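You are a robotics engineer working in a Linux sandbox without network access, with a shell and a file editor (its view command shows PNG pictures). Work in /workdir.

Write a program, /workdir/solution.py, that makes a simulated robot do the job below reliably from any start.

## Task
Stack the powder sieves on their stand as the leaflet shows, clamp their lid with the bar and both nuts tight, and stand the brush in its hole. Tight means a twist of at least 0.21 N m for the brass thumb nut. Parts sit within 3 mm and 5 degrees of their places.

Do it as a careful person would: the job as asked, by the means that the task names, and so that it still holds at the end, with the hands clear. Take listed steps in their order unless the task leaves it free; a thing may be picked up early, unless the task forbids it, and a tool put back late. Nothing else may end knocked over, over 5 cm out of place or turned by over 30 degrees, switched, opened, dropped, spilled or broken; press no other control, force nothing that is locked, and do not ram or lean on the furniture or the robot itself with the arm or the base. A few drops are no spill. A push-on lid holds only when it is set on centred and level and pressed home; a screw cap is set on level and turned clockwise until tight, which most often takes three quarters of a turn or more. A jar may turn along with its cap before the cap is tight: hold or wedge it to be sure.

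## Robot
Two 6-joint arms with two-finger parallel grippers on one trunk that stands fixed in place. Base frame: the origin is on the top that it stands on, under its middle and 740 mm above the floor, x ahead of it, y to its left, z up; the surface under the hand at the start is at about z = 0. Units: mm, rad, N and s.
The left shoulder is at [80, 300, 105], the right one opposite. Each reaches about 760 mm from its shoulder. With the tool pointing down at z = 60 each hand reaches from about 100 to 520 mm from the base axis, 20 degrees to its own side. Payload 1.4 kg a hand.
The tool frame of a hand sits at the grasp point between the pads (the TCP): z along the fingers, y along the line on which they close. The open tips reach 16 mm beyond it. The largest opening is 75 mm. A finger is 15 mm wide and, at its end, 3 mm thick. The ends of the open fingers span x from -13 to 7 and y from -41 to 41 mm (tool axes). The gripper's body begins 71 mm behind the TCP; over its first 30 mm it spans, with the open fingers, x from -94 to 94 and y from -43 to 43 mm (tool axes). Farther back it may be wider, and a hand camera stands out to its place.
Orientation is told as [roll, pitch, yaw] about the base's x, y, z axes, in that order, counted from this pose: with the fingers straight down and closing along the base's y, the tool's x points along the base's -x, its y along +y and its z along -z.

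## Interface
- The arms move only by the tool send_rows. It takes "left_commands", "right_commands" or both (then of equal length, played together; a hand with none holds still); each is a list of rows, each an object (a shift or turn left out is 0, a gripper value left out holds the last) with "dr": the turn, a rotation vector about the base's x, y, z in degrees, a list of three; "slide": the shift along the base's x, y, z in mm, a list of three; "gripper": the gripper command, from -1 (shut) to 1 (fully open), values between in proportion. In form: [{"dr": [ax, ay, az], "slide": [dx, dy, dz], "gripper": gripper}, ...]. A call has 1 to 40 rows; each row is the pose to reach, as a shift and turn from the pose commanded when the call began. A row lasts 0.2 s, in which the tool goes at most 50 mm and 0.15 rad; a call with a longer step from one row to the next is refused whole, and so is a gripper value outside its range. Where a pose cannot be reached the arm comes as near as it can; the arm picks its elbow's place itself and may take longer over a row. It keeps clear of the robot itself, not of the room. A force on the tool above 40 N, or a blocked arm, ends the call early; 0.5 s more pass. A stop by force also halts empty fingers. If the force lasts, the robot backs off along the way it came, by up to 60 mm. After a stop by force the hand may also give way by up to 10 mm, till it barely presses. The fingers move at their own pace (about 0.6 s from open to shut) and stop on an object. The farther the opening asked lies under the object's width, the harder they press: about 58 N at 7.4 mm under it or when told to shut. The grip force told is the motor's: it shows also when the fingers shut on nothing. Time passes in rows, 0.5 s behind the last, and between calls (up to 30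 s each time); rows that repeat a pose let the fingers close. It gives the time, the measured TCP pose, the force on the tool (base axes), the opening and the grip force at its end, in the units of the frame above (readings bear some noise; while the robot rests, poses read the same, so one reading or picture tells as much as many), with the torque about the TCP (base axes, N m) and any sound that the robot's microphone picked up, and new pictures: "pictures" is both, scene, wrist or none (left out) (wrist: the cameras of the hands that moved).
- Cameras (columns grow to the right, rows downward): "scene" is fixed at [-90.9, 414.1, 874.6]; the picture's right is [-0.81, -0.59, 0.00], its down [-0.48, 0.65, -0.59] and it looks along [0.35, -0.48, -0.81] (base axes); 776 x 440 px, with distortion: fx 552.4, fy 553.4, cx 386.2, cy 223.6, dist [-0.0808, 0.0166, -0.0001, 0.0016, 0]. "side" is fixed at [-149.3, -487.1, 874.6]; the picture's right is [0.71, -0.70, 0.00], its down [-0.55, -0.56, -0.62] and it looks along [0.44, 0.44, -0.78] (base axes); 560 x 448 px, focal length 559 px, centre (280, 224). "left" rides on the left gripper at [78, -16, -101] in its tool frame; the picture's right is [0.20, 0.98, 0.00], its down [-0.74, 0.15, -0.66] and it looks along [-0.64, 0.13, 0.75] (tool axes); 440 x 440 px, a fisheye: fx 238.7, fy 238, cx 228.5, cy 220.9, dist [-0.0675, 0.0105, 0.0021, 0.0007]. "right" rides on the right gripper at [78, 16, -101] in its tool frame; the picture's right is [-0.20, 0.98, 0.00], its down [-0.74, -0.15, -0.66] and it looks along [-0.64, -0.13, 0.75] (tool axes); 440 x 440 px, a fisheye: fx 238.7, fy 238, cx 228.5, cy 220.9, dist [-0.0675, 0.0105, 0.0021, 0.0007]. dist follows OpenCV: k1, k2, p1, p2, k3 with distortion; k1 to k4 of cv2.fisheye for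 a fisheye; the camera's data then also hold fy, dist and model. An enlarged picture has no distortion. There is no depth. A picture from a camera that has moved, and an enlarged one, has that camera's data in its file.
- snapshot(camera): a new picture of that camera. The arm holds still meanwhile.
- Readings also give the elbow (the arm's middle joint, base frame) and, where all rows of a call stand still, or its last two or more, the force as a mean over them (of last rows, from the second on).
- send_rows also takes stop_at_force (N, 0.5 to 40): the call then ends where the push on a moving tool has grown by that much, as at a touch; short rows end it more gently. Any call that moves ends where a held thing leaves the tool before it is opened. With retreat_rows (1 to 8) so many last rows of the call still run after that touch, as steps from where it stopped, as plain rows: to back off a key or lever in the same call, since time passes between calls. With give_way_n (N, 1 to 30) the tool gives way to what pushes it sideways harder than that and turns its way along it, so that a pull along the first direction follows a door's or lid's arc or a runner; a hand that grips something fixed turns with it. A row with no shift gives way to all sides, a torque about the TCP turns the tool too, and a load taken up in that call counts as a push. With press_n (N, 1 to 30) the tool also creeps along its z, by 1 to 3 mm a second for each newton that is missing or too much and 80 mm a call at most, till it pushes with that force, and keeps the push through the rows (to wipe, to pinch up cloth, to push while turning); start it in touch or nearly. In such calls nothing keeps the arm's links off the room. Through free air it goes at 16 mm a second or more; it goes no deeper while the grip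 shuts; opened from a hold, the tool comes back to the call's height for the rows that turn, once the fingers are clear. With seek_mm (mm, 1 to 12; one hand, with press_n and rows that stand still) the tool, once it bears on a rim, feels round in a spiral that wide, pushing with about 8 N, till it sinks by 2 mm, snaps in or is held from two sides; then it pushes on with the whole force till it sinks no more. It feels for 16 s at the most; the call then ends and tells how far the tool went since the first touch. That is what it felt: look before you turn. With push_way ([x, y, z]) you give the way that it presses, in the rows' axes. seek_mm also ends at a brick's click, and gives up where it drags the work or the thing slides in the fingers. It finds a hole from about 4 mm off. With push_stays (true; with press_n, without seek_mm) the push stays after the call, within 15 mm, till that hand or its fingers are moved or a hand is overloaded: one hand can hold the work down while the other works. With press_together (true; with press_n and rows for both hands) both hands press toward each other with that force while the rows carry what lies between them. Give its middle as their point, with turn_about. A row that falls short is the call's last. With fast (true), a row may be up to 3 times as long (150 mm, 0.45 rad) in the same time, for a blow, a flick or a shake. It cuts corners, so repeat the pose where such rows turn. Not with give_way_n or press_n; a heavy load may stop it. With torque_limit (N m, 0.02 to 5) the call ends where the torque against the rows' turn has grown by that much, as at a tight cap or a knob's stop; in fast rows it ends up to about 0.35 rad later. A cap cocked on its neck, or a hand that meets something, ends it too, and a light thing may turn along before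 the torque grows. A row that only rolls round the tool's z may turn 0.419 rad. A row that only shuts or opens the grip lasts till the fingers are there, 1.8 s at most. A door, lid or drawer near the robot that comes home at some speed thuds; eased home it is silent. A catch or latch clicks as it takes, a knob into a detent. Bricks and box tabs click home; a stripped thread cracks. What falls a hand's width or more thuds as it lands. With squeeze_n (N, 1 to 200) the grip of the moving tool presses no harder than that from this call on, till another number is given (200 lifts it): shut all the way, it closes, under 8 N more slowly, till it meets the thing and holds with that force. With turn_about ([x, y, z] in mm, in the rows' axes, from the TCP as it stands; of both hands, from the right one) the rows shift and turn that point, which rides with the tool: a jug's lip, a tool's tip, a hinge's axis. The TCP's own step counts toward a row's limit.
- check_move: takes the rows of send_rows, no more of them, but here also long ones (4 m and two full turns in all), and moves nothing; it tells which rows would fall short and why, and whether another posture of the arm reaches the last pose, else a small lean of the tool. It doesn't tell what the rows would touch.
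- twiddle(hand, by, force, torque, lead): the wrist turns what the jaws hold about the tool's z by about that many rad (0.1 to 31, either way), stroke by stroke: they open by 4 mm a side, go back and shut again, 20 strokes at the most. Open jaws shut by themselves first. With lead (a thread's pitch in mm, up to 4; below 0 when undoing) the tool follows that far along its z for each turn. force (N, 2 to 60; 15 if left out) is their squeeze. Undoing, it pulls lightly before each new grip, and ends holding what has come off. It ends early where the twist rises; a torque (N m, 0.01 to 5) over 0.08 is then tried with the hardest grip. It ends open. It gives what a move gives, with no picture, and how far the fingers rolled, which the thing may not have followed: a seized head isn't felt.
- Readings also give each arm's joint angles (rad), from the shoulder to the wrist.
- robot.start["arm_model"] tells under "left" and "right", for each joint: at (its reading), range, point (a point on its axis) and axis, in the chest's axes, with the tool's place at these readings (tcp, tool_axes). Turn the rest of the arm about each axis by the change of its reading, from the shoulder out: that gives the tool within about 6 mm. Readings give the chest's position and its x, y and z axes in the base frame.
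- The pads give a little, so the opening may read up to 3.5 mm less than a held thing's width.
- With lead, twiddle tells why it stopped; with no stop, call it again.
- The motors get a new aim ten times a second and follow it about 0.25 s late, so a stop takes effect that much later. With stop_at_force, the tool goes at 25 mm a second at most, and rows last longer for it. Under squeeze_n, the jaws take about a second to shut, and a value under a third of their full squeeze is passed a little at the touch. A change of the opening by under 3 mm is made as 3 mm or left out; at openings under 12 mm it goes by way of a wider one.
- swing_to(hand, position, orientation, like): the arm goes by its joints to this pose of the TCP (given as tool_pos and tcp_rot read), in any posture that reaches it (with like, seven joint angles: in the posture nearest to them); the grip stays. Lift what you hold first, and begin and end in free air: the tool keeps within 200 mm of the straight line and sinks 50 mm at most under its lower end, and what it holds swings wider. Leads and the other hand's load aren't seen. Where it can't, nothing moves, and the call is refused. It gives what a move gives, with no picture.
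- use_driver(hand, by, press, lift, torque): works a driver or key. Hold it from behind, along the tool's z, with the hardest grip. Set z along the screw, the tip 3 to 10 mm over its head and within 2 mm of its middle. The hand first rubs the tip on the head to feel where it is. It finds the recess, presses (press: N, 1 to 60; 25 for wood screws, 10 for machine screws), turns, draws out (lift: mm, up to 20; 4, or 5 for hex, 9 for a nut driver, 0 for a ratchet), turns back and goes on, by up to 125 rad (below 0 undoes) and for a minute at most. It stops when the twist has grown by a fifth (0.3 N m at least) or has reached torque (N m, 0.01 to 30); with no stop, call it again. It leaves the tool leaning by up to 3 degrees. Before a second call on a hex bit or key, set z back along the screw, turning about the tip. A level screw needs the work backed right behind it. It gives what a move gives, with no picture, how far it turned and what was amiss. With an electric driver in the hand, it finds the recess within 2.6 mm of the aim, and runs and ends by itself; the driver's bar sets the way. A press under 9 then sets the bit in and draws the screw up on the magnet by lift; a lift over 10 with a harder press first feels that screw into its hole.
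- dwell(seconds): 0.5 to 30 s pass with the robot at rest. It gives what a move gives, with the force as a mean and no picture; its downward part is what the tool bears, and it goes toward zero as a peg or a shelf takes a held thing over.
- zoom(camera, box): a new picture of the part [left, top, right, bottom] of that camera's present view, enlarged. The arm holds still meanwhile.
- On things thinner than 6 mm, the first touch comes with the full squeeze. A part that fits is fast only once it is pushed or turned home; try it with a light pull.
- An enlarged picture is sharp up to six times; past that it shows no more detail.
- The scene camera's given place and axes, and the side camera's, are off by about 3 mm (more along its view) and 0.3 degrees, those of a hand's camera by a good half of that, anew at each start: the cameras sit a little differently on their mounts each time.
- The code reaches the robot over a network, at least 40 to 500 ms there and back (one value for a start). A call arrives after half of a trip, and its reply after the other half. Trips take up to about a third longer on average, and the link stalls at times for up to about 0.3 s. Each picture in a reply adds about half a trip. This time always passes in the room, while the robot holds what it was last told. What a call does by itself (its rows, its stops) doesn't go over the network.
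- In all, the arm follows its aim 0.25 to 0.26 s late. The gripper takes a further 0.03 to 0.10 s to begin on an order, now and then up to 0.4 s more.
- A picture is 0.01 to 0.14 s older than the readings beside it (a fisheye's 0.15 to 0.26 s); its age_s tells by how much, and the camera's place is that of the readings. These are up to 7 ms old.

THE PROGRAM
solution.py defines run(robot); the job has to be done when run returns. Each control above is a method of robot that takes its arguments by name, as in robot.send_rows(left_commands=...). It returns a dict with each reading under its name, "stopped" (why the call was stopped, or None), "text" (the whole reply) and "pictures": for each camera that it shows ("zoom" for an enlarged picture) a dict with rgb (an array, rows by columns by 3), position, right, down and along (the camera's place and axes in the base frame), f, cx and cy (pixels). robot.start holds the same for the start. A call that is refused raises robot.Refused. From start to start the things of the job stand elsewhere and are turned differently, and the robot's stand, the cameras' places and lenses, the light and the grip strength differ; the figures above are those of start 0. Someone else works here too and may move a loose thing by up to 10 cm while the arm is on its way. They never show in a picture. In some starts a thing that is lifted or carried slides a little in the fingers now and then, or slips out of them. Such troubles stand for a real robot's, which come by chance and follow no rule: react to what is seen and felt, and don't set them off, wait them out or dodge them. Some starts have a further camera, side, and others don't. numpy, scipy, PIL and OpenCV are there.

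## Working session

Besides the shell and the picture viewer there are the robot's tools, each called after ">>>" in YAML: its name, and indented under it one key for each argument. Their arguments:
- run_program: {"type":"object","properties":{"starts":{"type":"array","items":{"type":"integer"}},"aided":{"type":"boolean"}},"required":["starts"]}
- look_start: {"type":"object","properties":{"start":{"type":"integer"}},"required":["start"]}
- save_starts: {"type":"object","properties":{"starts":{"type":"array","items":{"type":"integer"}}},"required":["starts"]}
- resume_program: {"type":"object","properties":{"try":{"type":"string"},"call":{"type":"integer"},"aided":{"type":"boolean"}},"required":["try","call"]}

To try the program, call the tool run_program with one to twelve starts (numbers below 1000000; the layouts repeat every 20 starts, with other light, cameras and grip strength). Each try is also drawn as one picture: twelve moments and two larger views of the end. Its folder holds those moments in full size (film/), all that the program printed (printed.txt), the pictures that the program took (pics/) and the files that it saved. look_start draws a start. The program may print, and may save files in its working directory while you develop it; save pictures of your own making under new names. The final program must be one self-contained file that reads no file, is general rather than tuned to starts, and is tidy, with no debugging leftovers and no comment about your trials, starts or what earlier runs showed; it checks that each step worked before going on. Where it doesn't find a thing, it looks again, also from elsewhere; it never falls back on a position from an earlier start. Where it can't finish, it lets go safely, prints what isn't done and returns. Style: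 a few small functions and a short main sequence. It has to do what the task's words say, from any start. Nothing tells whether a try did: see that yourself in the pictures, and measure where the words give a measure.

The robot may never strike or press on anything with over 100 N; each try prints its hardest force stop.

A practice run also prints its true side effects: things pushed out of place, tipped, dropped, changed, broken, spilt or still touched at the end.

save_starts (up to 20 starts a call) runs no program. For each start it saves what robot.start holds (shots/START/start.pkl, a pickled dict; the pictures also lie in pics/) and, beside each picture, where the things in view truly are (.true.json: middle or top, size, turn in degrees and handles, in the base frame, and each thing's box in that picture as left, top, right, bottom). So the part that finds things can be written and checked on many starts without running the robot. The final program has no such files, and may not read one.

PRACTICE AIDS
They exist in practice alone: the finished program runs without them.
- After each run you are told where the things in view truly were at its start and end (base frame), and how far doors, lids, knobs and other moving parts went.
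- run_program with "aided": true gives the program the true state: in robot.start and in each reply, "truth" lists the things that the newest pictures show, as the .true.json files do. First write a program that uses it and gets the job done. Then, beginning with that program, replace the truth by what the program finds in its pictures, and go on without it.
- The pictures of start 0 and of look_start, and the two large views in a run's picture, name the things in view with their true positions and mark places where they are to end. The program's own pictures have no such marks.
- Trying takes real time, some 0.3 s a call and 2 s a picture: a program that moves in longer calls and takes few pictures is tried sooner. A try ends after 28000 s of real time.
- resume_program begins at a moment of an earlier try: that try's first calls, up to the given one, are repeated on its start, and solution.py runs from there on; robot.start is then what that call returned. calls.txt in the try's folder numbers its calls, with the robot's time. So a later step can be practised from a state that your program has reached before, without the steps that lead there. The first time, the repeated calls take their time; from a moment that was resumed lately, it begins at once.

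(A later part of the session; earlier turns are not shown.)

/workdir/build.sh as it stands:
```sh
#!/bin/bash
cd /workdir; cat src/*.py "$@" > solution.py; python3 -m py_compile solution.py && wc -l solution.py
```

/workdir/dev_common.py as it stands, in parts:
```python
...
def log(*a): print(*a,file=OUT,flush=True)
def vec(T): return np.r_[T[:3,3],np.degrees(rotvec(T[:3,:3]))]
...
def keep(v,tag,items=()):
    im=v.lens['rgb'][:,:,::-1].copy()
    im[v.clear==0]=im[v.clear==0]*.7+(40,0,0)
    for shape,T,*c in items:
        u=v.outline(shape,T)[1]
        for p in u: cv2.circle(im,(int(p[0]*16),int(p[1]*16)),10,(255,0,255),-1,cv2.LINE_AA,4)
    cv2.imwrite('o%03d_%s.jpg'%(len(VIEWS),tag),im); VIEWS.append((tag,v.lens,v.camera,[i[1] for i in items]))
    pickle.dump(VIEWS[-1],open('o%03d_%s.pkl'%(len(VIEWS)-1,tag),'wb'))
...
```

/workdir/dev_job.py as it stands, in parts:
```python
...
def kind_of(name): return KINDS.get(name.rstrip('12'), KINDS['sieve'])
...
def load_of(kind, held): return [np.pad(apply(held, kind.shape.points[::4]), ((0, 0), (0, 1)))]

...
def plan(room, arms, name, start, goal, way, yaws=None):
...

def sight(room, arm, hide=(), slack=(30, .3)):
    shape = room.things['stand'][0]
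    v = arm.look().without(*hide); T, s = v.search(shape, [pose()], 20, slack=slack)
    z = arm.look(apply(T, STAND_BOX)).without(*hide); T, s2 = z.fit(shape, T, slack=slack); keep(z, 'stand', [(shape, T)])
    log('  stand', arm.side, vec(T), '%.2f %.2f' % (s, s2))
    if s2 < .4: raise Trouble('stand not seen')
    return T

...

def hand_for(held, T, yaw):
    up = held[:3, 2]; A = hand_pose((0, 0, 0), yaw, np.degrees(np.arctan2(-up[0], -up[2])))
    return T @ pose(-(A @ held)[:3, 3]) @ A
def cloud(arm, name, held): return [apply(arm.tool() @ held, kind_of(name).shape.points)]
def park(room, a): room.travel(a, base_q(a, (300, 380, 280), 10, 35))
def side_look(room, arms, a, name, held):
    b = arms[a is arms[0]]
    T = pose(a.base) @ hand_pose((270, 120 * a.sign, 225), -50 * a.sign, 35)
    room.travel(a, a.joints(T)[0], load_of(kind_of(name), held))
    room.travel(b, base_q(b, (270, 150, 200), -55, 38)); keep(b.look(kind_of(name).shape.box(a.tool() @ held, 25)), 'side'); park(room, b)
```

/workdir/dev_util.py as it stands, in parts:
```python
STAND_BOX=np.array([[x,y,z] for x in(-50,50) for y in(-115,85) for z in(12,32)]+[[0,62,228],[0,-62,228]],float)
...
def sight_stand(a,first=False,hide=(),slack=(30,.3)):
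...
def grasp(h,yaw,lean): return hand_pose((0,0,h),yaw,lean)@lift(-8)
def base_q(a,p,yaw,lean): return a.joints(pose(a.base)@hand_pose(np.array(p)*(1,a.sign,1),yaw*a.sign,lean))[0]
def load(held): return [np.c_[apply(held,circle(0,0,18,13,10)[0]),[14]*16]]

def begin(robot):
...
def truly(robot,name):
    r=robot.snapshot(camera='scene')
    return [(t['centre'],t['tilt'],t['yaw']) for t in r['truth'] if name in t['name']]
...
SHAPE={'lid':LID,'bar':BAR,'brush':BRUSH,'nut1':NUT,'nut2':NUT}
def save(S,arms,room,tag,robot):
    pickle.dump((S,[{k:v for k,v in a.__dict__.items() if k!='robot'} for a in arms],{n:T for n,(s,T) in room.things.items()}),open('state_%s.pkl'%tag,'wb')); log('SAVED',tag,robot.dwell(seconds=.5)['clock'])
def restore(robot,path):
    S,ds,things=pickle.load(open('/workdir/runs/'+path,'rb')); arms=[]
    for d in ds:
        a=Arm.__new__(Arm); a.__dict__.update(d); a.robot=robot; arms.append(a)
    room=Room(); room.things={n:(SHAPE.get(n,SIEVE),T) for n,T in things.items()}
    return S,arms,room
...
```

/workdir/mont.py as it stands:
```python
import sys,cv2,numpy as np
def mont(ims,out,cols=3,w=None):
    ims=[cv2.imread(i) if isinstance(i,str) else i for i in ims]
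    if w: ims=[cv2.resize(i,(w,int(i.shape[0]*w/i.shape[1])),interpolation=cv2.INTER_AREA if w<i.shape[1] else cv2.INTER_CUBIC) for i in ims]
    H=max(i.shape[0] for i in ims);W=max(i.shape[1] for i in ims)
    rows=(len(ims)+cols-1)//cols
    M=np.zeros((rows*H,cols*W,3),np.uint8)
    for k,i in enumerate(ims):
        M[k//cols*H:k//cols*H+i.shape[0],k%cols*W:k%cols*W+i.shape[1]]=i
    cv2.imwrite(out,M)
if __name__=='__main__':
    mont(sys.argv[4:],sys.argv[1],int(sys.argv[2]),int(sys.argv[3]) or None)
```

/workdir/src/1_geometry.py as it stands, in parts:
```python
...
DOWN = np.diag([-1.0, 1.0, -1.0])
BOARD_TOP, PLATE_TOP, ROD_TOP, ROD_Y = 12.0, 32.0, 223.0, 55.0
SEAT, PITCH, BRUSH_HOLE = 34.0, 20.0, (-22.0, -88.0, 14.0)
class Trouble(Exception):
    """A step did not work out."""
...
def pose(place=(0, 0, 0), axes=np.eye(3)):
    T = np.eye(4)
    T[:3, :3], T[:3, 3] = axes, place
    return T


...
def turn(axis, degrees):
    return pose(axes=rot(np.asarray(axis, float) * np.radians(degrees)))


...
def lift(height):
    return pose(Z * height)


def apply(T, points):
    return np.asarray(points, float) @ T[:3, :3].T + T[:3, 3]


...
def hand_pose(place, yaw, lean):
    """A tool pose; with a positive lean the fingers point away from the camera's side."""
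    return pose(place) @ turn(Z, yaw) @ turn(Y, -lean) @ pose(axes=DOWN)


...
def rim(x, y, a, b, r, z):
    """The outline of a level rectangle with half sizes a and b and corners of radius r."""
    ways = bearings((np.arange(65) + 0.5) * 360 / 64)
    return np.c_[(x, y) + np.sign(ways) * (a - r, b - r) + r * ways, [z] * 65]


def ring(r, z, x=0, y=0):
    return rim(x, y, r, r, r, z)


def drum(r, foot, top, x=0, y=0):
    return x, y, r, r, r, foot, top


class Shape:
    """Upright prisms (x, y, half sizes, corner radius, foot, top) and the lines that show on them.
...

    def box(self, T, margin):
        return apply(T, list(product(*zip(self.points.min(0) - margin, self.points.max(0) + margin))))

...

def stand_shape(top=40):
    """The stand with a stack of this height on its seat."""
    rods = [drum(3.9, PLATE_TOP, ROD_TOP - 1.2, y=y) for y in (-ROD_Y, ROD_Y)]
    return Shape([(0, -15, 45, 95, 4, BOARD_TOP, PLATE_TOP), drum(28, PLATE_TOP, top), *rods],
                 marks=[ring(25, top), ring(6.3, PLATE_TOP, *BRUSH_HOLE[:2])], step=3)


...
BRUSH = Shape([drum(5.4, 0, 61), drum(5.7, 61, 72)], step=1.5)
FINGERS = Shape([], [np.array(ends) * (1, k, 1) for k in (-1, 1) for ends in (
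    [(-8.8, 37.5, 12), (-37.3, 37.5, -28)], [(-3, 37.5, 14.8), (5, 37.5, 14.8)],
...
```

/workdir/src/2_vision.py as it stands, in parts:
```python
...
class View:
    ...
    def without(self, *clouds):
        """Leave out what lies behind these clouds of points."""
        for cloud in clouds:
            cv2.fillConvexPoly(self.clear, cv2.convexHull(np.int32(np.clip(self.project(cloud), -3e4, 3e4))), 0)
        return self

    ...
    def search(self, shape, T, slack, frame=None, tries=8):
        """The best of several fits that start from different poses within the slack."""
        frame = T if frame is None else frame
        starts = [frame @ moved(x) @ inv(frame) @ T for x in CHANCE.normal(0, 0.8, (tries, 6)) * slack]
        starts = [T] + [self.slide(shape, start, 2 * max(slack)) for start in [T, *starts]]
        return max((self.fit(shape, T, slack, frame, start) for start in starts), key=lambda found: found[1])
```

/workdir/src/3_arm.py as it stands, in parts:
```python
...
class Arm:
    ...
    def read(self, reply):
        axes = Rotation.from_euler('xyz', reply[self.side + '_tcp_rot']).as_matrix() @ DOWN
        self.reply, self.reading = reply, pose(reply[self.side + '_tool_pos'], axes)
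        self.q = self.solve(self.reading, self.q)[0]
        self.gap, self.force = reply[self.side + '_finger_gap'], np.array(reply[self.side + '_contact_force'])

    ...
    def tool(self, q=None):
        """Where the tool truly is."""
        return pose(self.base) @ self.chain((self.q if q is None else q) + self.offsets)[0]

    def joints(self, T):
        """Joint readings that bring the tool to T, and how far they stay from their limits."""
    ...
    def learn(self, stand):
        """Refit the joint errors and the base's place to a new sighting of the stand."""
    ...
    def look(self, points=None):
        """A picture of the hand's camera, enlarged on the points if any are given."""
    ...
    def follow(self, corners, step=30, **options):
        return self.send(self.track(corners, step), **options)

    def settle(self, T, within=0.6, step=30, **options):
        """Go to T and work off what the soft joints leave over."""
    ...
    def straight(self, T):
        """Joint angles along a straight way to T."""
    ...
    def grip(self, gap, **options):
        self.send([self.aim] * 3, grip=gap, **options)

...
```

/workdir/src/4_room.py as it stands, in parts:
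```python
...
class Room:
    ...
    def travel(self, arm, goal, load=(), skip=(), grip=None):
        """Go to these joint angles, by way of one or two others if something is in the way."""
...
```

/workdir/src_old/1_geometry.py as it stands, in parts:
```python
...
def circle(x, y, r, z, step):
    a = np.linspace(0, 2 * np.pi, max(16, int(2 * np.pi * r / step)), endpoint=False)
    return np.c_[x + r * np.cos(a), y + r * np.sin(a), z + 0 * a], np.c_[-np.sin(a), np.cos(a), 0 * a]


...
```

View /tmp/m.png

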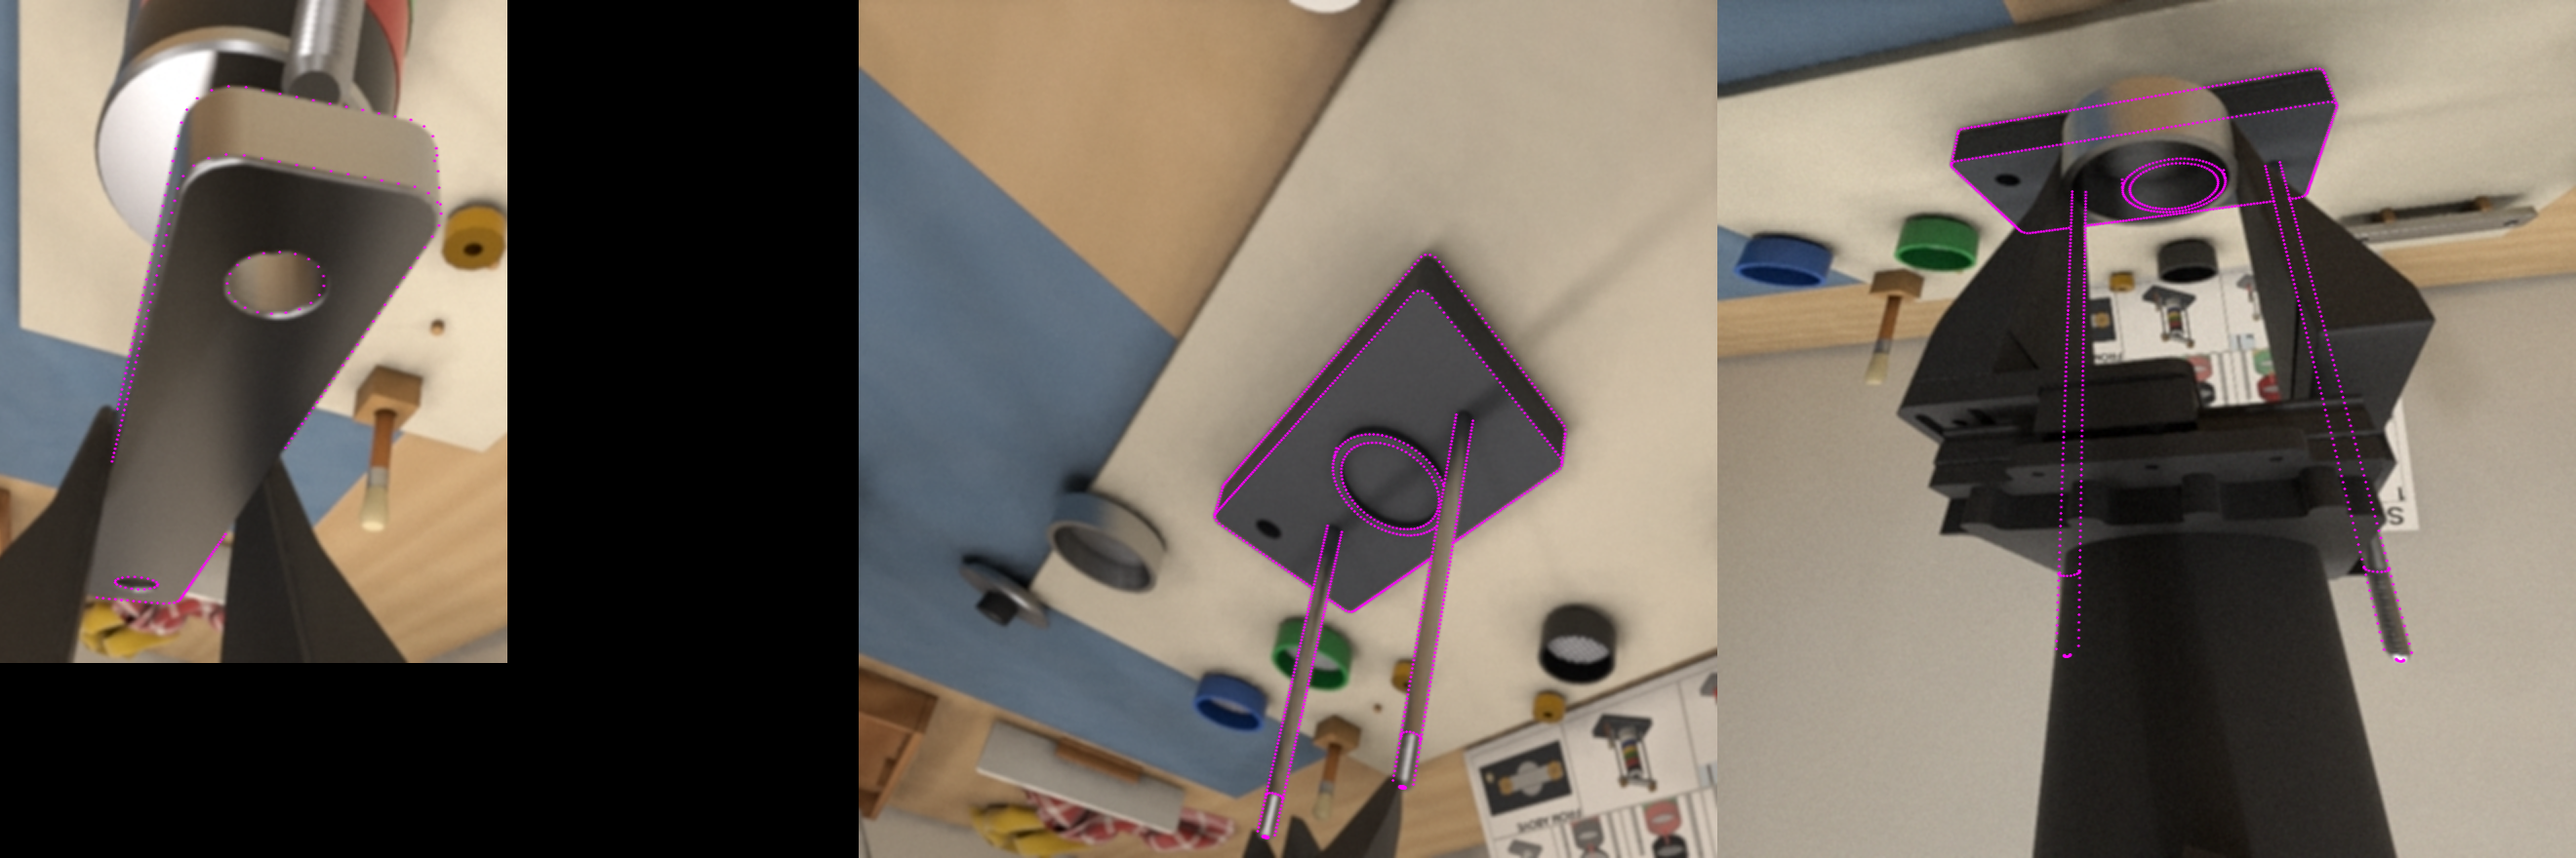

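```bash
cd /workdir && python3 - <<'E'
g=open('src/1_geometry.py').read()
a=g.index('def stand_shape');b=g.index('FINGERS = ')
g=g[:a]+'''def stand_shape(*load):
    """The stand with these prisms on it."""
    plate = 0, -15, 45, 95, 5, BOARD_TOP, PLATE_TOP
    rods = [drum(3.9, PLATE_TOP, ROD_TOP - 1.2, y=y) for y in RODS]
    lines = [rim(*plate[:5], z) for z in plate[5:]] + [ring(6.3, PLATE_TOP, *BRUSH_HOLE[:2])]
    lines += [ring(r, z, y=y) for y in RODS for r, z in ((3.9, PLATE_TOP), (3.9, 201), (2.8, ROD_TOP))]
    lines += [ring(28, PLATE_TOP)] + ([] if load else [ring(28, 39.5), ring(25, 39.5)])
    return Shape([plate, *rods], lines, blanks=[drum(28, PLATE_TOP, 39.5), *load])


STAND = stand_shape()
SIEVE = Shape([drum(28, 6, 26)], marks=[ring(25, 26)])
LID = Shape([drum(28, 6, 9.6), drum(10, 10, 25)], [ring(28, 6), ring(28, 9.6), ring(10, 25)])
NUT = Shape([drum(13.7, 4, 16)], marks=[ring(4.3, 16)], step=1)
BAR = Shape([(0, 0, 12, 70, 5, 0.4, 7.9)], marks=[ring(4.9, 7.9, y=y) for y in RODS], step=1.5)
BRUSH = Shape([drum(5.4, 0, 61), drum(5.7, 61, 72)], step=1.5)
'''+g[b:]
g=g.replace("BOARD_TOP, PLATE_TOP, ROD_TOP, ROD_Y = 12.0, 32.0, 223.0, 55.0","BOARD_TOP, PLATE_TOP, ROD_TOP, RODS = 12.0, 32.0, 223.0, (55.0, -55.0)")
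open('src/1_geometry.py','w').write(g)
j=open('dev_job.py').read()
a=j.index('def sight(');b=j.index('def hand_for')
j=j[:a]+'''def sight(room, arm, hide=(), T=pose(), slack=(8, 8, 8, .03, .03, .03)):
    shape = room.things['stand'][0]
    z = arm.look(apply(T, STAND_BOX)).without(*hide); T, s2 = z.search(shape, T, slack, T @ lift(120)); keep(z, 'stand', [(shape, T)])
    log('  stand', arm.side, vec(T @ lift(223)), '%.2f' % s2)
    if s2 < .4: raise Trouble('stand not seen')
    return T

def see(arm, name, T, margin, slack, frame=None):
    shape = kind_of(name).shape
    z = arm.look(shape.box(T, margin)); T2, s = z.search(shape, T, slack, frame); keep(z, name, [(shape, T2)])
    log('  see', name, vec(inv(T) @ T2), '%.2f' % s, 'at', T2[:3, 3]); return T2

def in_hand(arm, name, held):
    return inv(arm.tool()) @ see(arm, name, arm.tool() @ held, 6, (3, 1, 3, .02, .08, .02), arm.tool())

def take(room, arm, name, rel):
    kind = kind_of(name); P = room.things[name][1]
    room.travel(arm, arm.joints(P @ lift(45) @ rel)[0], grip=kind.free)
    for h,w in ((45,8), (22,3)):
        arm.settle(P @ lift(h) @ rel, 1.0); P = see(arm, name, P, 2*w+4, (w, w, w, .03, .03, .05))
    arm.settle(P @ lift(20) @ rel, .7); arm.settle(P @ rel, 1.0, step=8); arm.grip(kind.hold); log('  gap', arm.gap)
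    arm.follow(arm.straight(lift(40) @ arm.tool()), 15); del room.things[name]
    return in_hand(arm, name, inv(rel))

'''+j[b:]
open('dev_job.py','w').write(j)
u=open('dev_util.py').read()
a=u.index('def box(');b=u.index('def base_q')
u=u[:a]+'''def sight_stand(a,first=False,hide=(),slack=(30,30,30,.1,.1,.1)):
    v=a.look().without(*hide)
    T,s=max((v.search(STAND,G,slack,G@lift(80),tries=2) for G in([pose((x,y,0)) for x in(-30,30) for y in(-90,0,90)] if first else [pose()])),key=lambda f:f[1])
    if s>.35:
        z=a.look(apply(T,STAND_BOX)).without(*hide); T2,s2=z.search(STAND,T,(8,8,8,.05,.05,.05),T@lift(80)); keep(z,'stand',[(STAND,T2)])
        log('stand',a.side,vec(T2),'%.2f %.2f'%(s,s2))
        if s2>.4:
            old=a.tool(); a.learn(T2); return a.tool()@inv(old)@T2
    log('stand not seen',s)
'''+u[b:]
u=u.replace("def load(held): return [np.c_[apply(held,circle(0,0,18,13,10)[0]),[14]*16]]\n","")
u=u.replace("room.things={n:(SHAPE.get(n,SIEVE),T) for n,T in things.items()}","room.things={n:(SHAPE.get(n,SIEVE),T) for n,T in things.items()}")
open('dev_util.py','w').write(u)
E
cat > dev_exp.py <<'E'

STACK=[drum(28,32,184),drum(10,184,200)]; BARON=(0,0,12,70,5,200,208)
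def run(robot):
    S,arms,room=restore(robot,'018_start2/state_lid.pkl'); room.things['stand']=(stand_shape(*STACK),pose()); log(list(room.things))
    room.things={n:t for n,t in room.things.items() if n in('stand','bar','nut1','nut2','brush')}
    name='bar'; goal=lift(200); way=[(0,0,32),(0,0,0)]; kind=kind_of(name)
    a,rel,yaw=plan(room,arms,name,room.things[name][1],goal,way); held=take(room,a,name,rel)
    def bar_hand(T):
        return max((T@turn(Z,k)@inv(held) for k in (0,180)),key=lambda H:(H[:3,:3]*hand_pose((0,0,0),yaw,35)[:3,:3]).sum())
    room.travel(a,a.joints(bar_hand(lift(42)@goal))[0],load_of(kind,held)); St=pose()
    for h in (36,27,26):
        St=sight(room,a,cloud(a,name,held),St); held=in_hand(a,name,held); log('   rel',vec(inv(St)@a.tool()@held),truly(robot,'bar')); a.settle(bar_hand(St@lift(h)@goal),.4,step=6)
    for h in (16,8,-1):
        r=a.follow(a.straight(bar_hand(St@lift(h)@goal)),2,stop_at_force=10); log(' down',r,vec(inv(St@goal)@a.tool()@held),a.force,truly(robot,'bar'),truly(robot,'stand'))
        if r: break
    St=sight(room,a,cloud(a,name,held),St); held=in_hand(a,name,held); log('   rel',vec(inv(St)@a.tool()@held))
    a.grip(kind.free); a.follow(a.straight(lift(35)@a.tool()),8); log(truly(robot,'bar')); room.things['stand']=(stand_shape(*STACK,BARON),pose())
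    park(room,a); save(S,arms,room,name,robot)
    name='nut1'; kind=kind_of(name); goal=pose((0,55,208))
    a,rel,yaw=plan(room,arms,name,room.things[name][1],goal,[(0,0,30),(0,0,0)],[0,-15,15]); held=take(room,a,name,rel)
    side_look(room,arms,a,name,held); save(S,arms,room,name,robot); log(held.tolist())
E
./build.sh dev_common.py dev_util.py dev_job.py dev_exp.py
```

```text
702 solution.py
```

>>> resume_program:
  try: "018_start2"
  call: 522
  aided: true

```text
start 2: the program ran to its end; ended at 658 s after 102 calls; force stops 0; side effects: ss nut0 is still touched; picture: runs/019_start2/film.png
truly, at the start (base frame, mm): steel sieve pan middle [208.0, -171.0, 25.0], turned 29.0 degrees; white powder sieve middle [155.0, 148.0, 13.0], turned 101.0 degrees; blue powder sieve middle [335.0, -288.0, 25.0], turned -66.0 degrees; yellow powder sieve middle [361.0, 337.0, 21.0], turned -82.0 degrees; green powder sieve middle [340.0, -160.0, 25.0], turned -90.0 degrees; red powder sieve middle [230.0, 269.0, 25.0], turned 81.0 degrees; black powder sieve middle [441.0, 20.0, 25.0], turned 86.0 degrees; sieve lid middle [181.0, -320.0, 20.0], turned -70.0 degrees; clamp bar middle [420.0, 220.0, 28.0], turned -90.0 degrees; sieve brush middle [420.0, -258.0, 61.0], turned -90.0 degrees; brass thumb nut middle [402.0, -124.0, 20.0], turned 89.0 degrees; brass thumb nut middle [493.0, -53.0, 20.0], turned -63.0 degrees; cream work board middle [350.0, 10.0, 17.0], turned -90.0 degrees; sieve stand middle [280.0, 10.0, 117.0], turned -90.0 degrees; divider middle [315.0, -600.0, 34.0], turned 0.0 degrees; slotted block middle [315.0, -600.0, 10.0], turned 0.0 degrees
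truly, at the end (base frame, mm): steel sieve pan middle [280.0, 25.0, 47.0], turned 44.0 degrees; white powder sieve middle [280.0, 25.0, 67.0], turned 121.0 degrees; blue powder sieve middle [281.0, 25.0, 87.0], turned -29.0 degrees; yellow powder sieve middle [280.0, 25.0, 107.0], turned -145.0 degrees; green powder sieve middle [280.0, 25.0, 127.0], turned -74.0 degrees; red powder sieve middle [279.0, 25.0, 147.0], turned 34.0 degrees; black powder sieve middle [278.0, 25.0, 167.0], turned 118.0 degrees; sieve lid middle [278.0, 26.0, 187.0], turned -10.0 degrees; clamp bar middle [282.0, 19.0, 227.0], turned -90.0 degrees; sieve brush middle [420.0, -258.0, 61.0], turned -90.0 degrees; brass thumb nut middle [275.0, 118.0, 211.0], turned 110.0 degrees; brass thumb nut middle [493.0, -53.0, 20.0], turned -63.0 degrees; sieve stand middle [280.0, 10.0, 117.0], turned -90.0 degrees; cream work board middle [350.0, 10.0, 17.0], turned -90.0 degrees; divider middle [315.0, -600.0, 34.0], turned 0.0 degrees; slotted block middle [315.0, -600.0, 10.0], turned 0.0 degrees
```

```bash
cd /workdir/runs/019_start2 && cut -c1-260 log.txt; ls *.jpg; python3 ../../mont.py /tmp/m.png 4 440 o00[2-9]*.jpg o01[0-4]*.jpg
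```

```text
['bar', 'brush', 'nut1', 'nut2', 'pan', 'white', 'blue', 'yellow', 'green', 'red', 'black', 'stand', 'lid']
plan bar 14.8 left [-90, 30, -90, np.float64(13.302860875614503), np.float64(17.30384757729331)]
  see bar [-2.78 -0.97 -6.09  0.77 -0.49 -0.45] 0.69 at [137.22 194.03  17.91]
  see bar [ 0.26  0.44  0.16 -0.33 -0.13  0.08] 0.71 at [137.48 194.47  18.08]
  gap 23.1
  see bar [ 0.22 -0.04  1.42  0.36  1.39  0.  ] 0.67 at [138.71 193.29  59.46]
  stand left [ -0.35   1.26 221.36   0.14   0.06   0.51] 0.71
  see bar [ 0.07  0.07  0.01  0.11 -0.32  0.1 ] 0.66 at [ -0.91  -0.47 243.31]
   rel [ -0.6   -1.67 244.95  -0.14  -0.47  -0.69] [([279.0, 26.0, 250.0], 0, -90.0)]
  stand left [  1.77  -3.33 220.89   1.2    0.15   0.22] 0.73
  see bar [-0.04  0.    0.05 -0.03  0.16 -0.02] 0.65 at [ -0.69   1.55 233.75]
   rel [ -2.47   5.16 235.74  -1.03   0.16   0.3 ] [([279.0, 27.0, 240.0], 0, -90.0)]
  stand left [  1.14  -5.23 220.44   1.18   0.45  -0.05] 0.73
  see bar [ 0.    0.01 -0.02  0.03  0.07  0.02] 0.66 at [  2.12  -3.6  224.66]
   rel [  0.94   1.72 227.2   -0.17  -0.03   0.28] [([281.0, 22.0, 232.0], 1, -90.0)]
  STOP left stopped in row 6 (left hand): the force on the tool changed by as much as was asked; the commanded pose now lies on the row's line, as far along as the tool got ["left joints allow a turn about the tool's z of: [1.396, -2.793]", "stopped in row 6 (
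 down stopped in row 6 (left hand): the force on the tool changed by as much as was asked; the commanded pose now lies on the row's line, as far along as the tool got [ 0.8  -1.95 22.37 -1.24 -0.57 -0.08] [-3.2  2.9 -4. ] [([282.0, 19.0, 227.0], 0, -90.0)] [([
  stand left [  1.77  -4.11 220.63   1.31   0.27   0.13] 0.72
  see bar [0.02 0.05 0.   0.2  0.03 0.02] 0.65 at [  1.95  -7.13 219.76]
   rel [  0.17  -3.04 222.21  -1.17  -0.36  -0.23]
[([282.0, 19.0, 227.0], 0, -90.0)]
SAVED bar 616.9
plan nut1 9.1 left [-15, 30, -75, np.float64(8.30384757729339), np.float64(8.303844612257734)]
  see nut1 [-0.61 -3.59 -1.78 -0.52 -0.44  0.46] 0.68 at [ 121.39 -152.59   10.22]
  see nut1 [-1.37 -2.82  0.4   0.17 -0.44  0.18] 0.56 at [ 120.03 -155.42   10.64]
  gap 25.3
  see nut1 [ 1.49 -1.66  0.35 -0.95 -0.11  0.13] 0.61 at [ 120.37 -155.16   42.93]
SAVED nut1 657.8
[[-0.2231023311346655, 0.8451794174427895, -0.4856923946010945, 4.098773493593171], [0.9665255305325473, 0.2565584830731412, 0.0024786270367097214, 1.0077568343429988], [0.12670338855396263, -0.4688811118975429, -0.8741262804850726, 21.084994657146886], [0.0, 
o000_bar.jpg
o001_bar.jpg
o002_bar.jpg
o003_stand.jpg
o004_bar.jpg
o005_stand.jpg
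o006_bar.jpg
o007_stand.jpg
o008_bar.jpg
o009_stand.jpg
o010_bar.jpg
o011_nut1.jpg
o012_nut1.jpg
o013_nut1.jpg
o014_side.jpg
```

View /tmp/m.png

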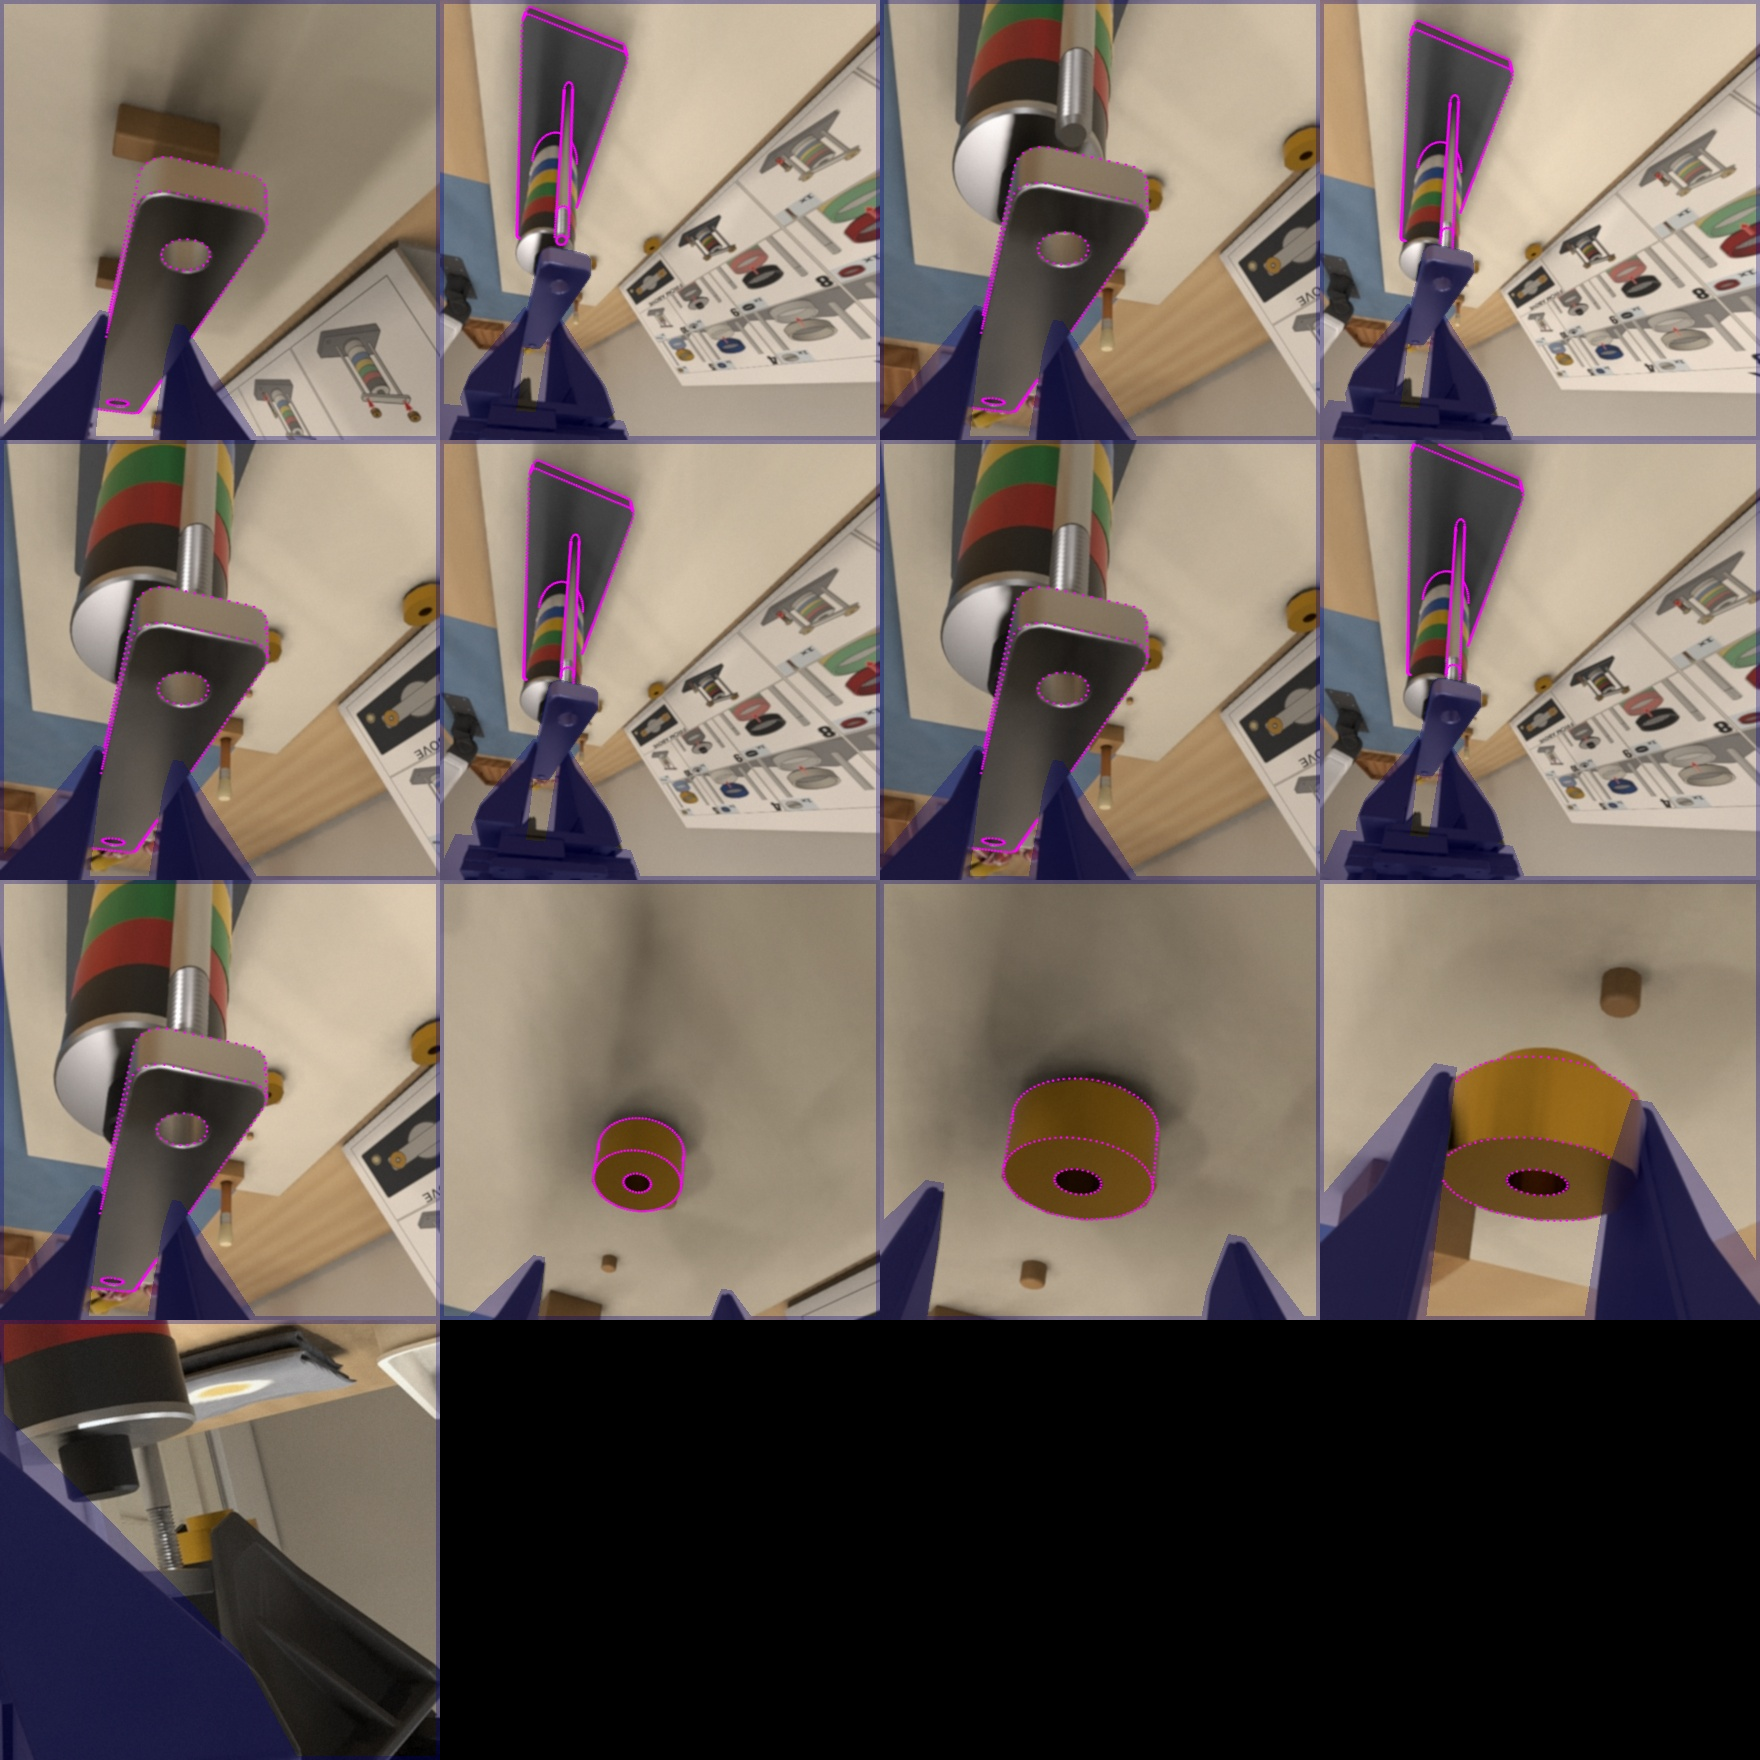

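```bash
cd /workdir/runs; for d in 005_start2 005_start7 007_start0 007_start3 011_start2 019_start2; do echo $d; ls -l --time-style=full-iso $d $d/pics | awk '{print $7,$9}' | sort | sed -n '4,5p;$p' ; tail -1 $d/calls.txt; ls $d/pics/*.png | wc -l; done; nproc; cat 019_start2/printed.txt | tail -5
```

```text
005_start2
 
 
18:50:19.364834800 film
60 109.9 s send_rows
36
005_start7
 
 
18:50:14.616835014 film
48 107.0 s send_rows
29
007_start0
 
 
19:03:50.652798366 film
43 63.5 s send_rows
27
007_start3
 
 
19:03:52.564798280 film
46 62.1 s send_rows
30
011_start2
 
 
19:27:55.860733464 film
598 487.9 s check_move
145
019_start2
 
 
20:01:27.960643102 film
624 657.8 s dwell
21
2
```

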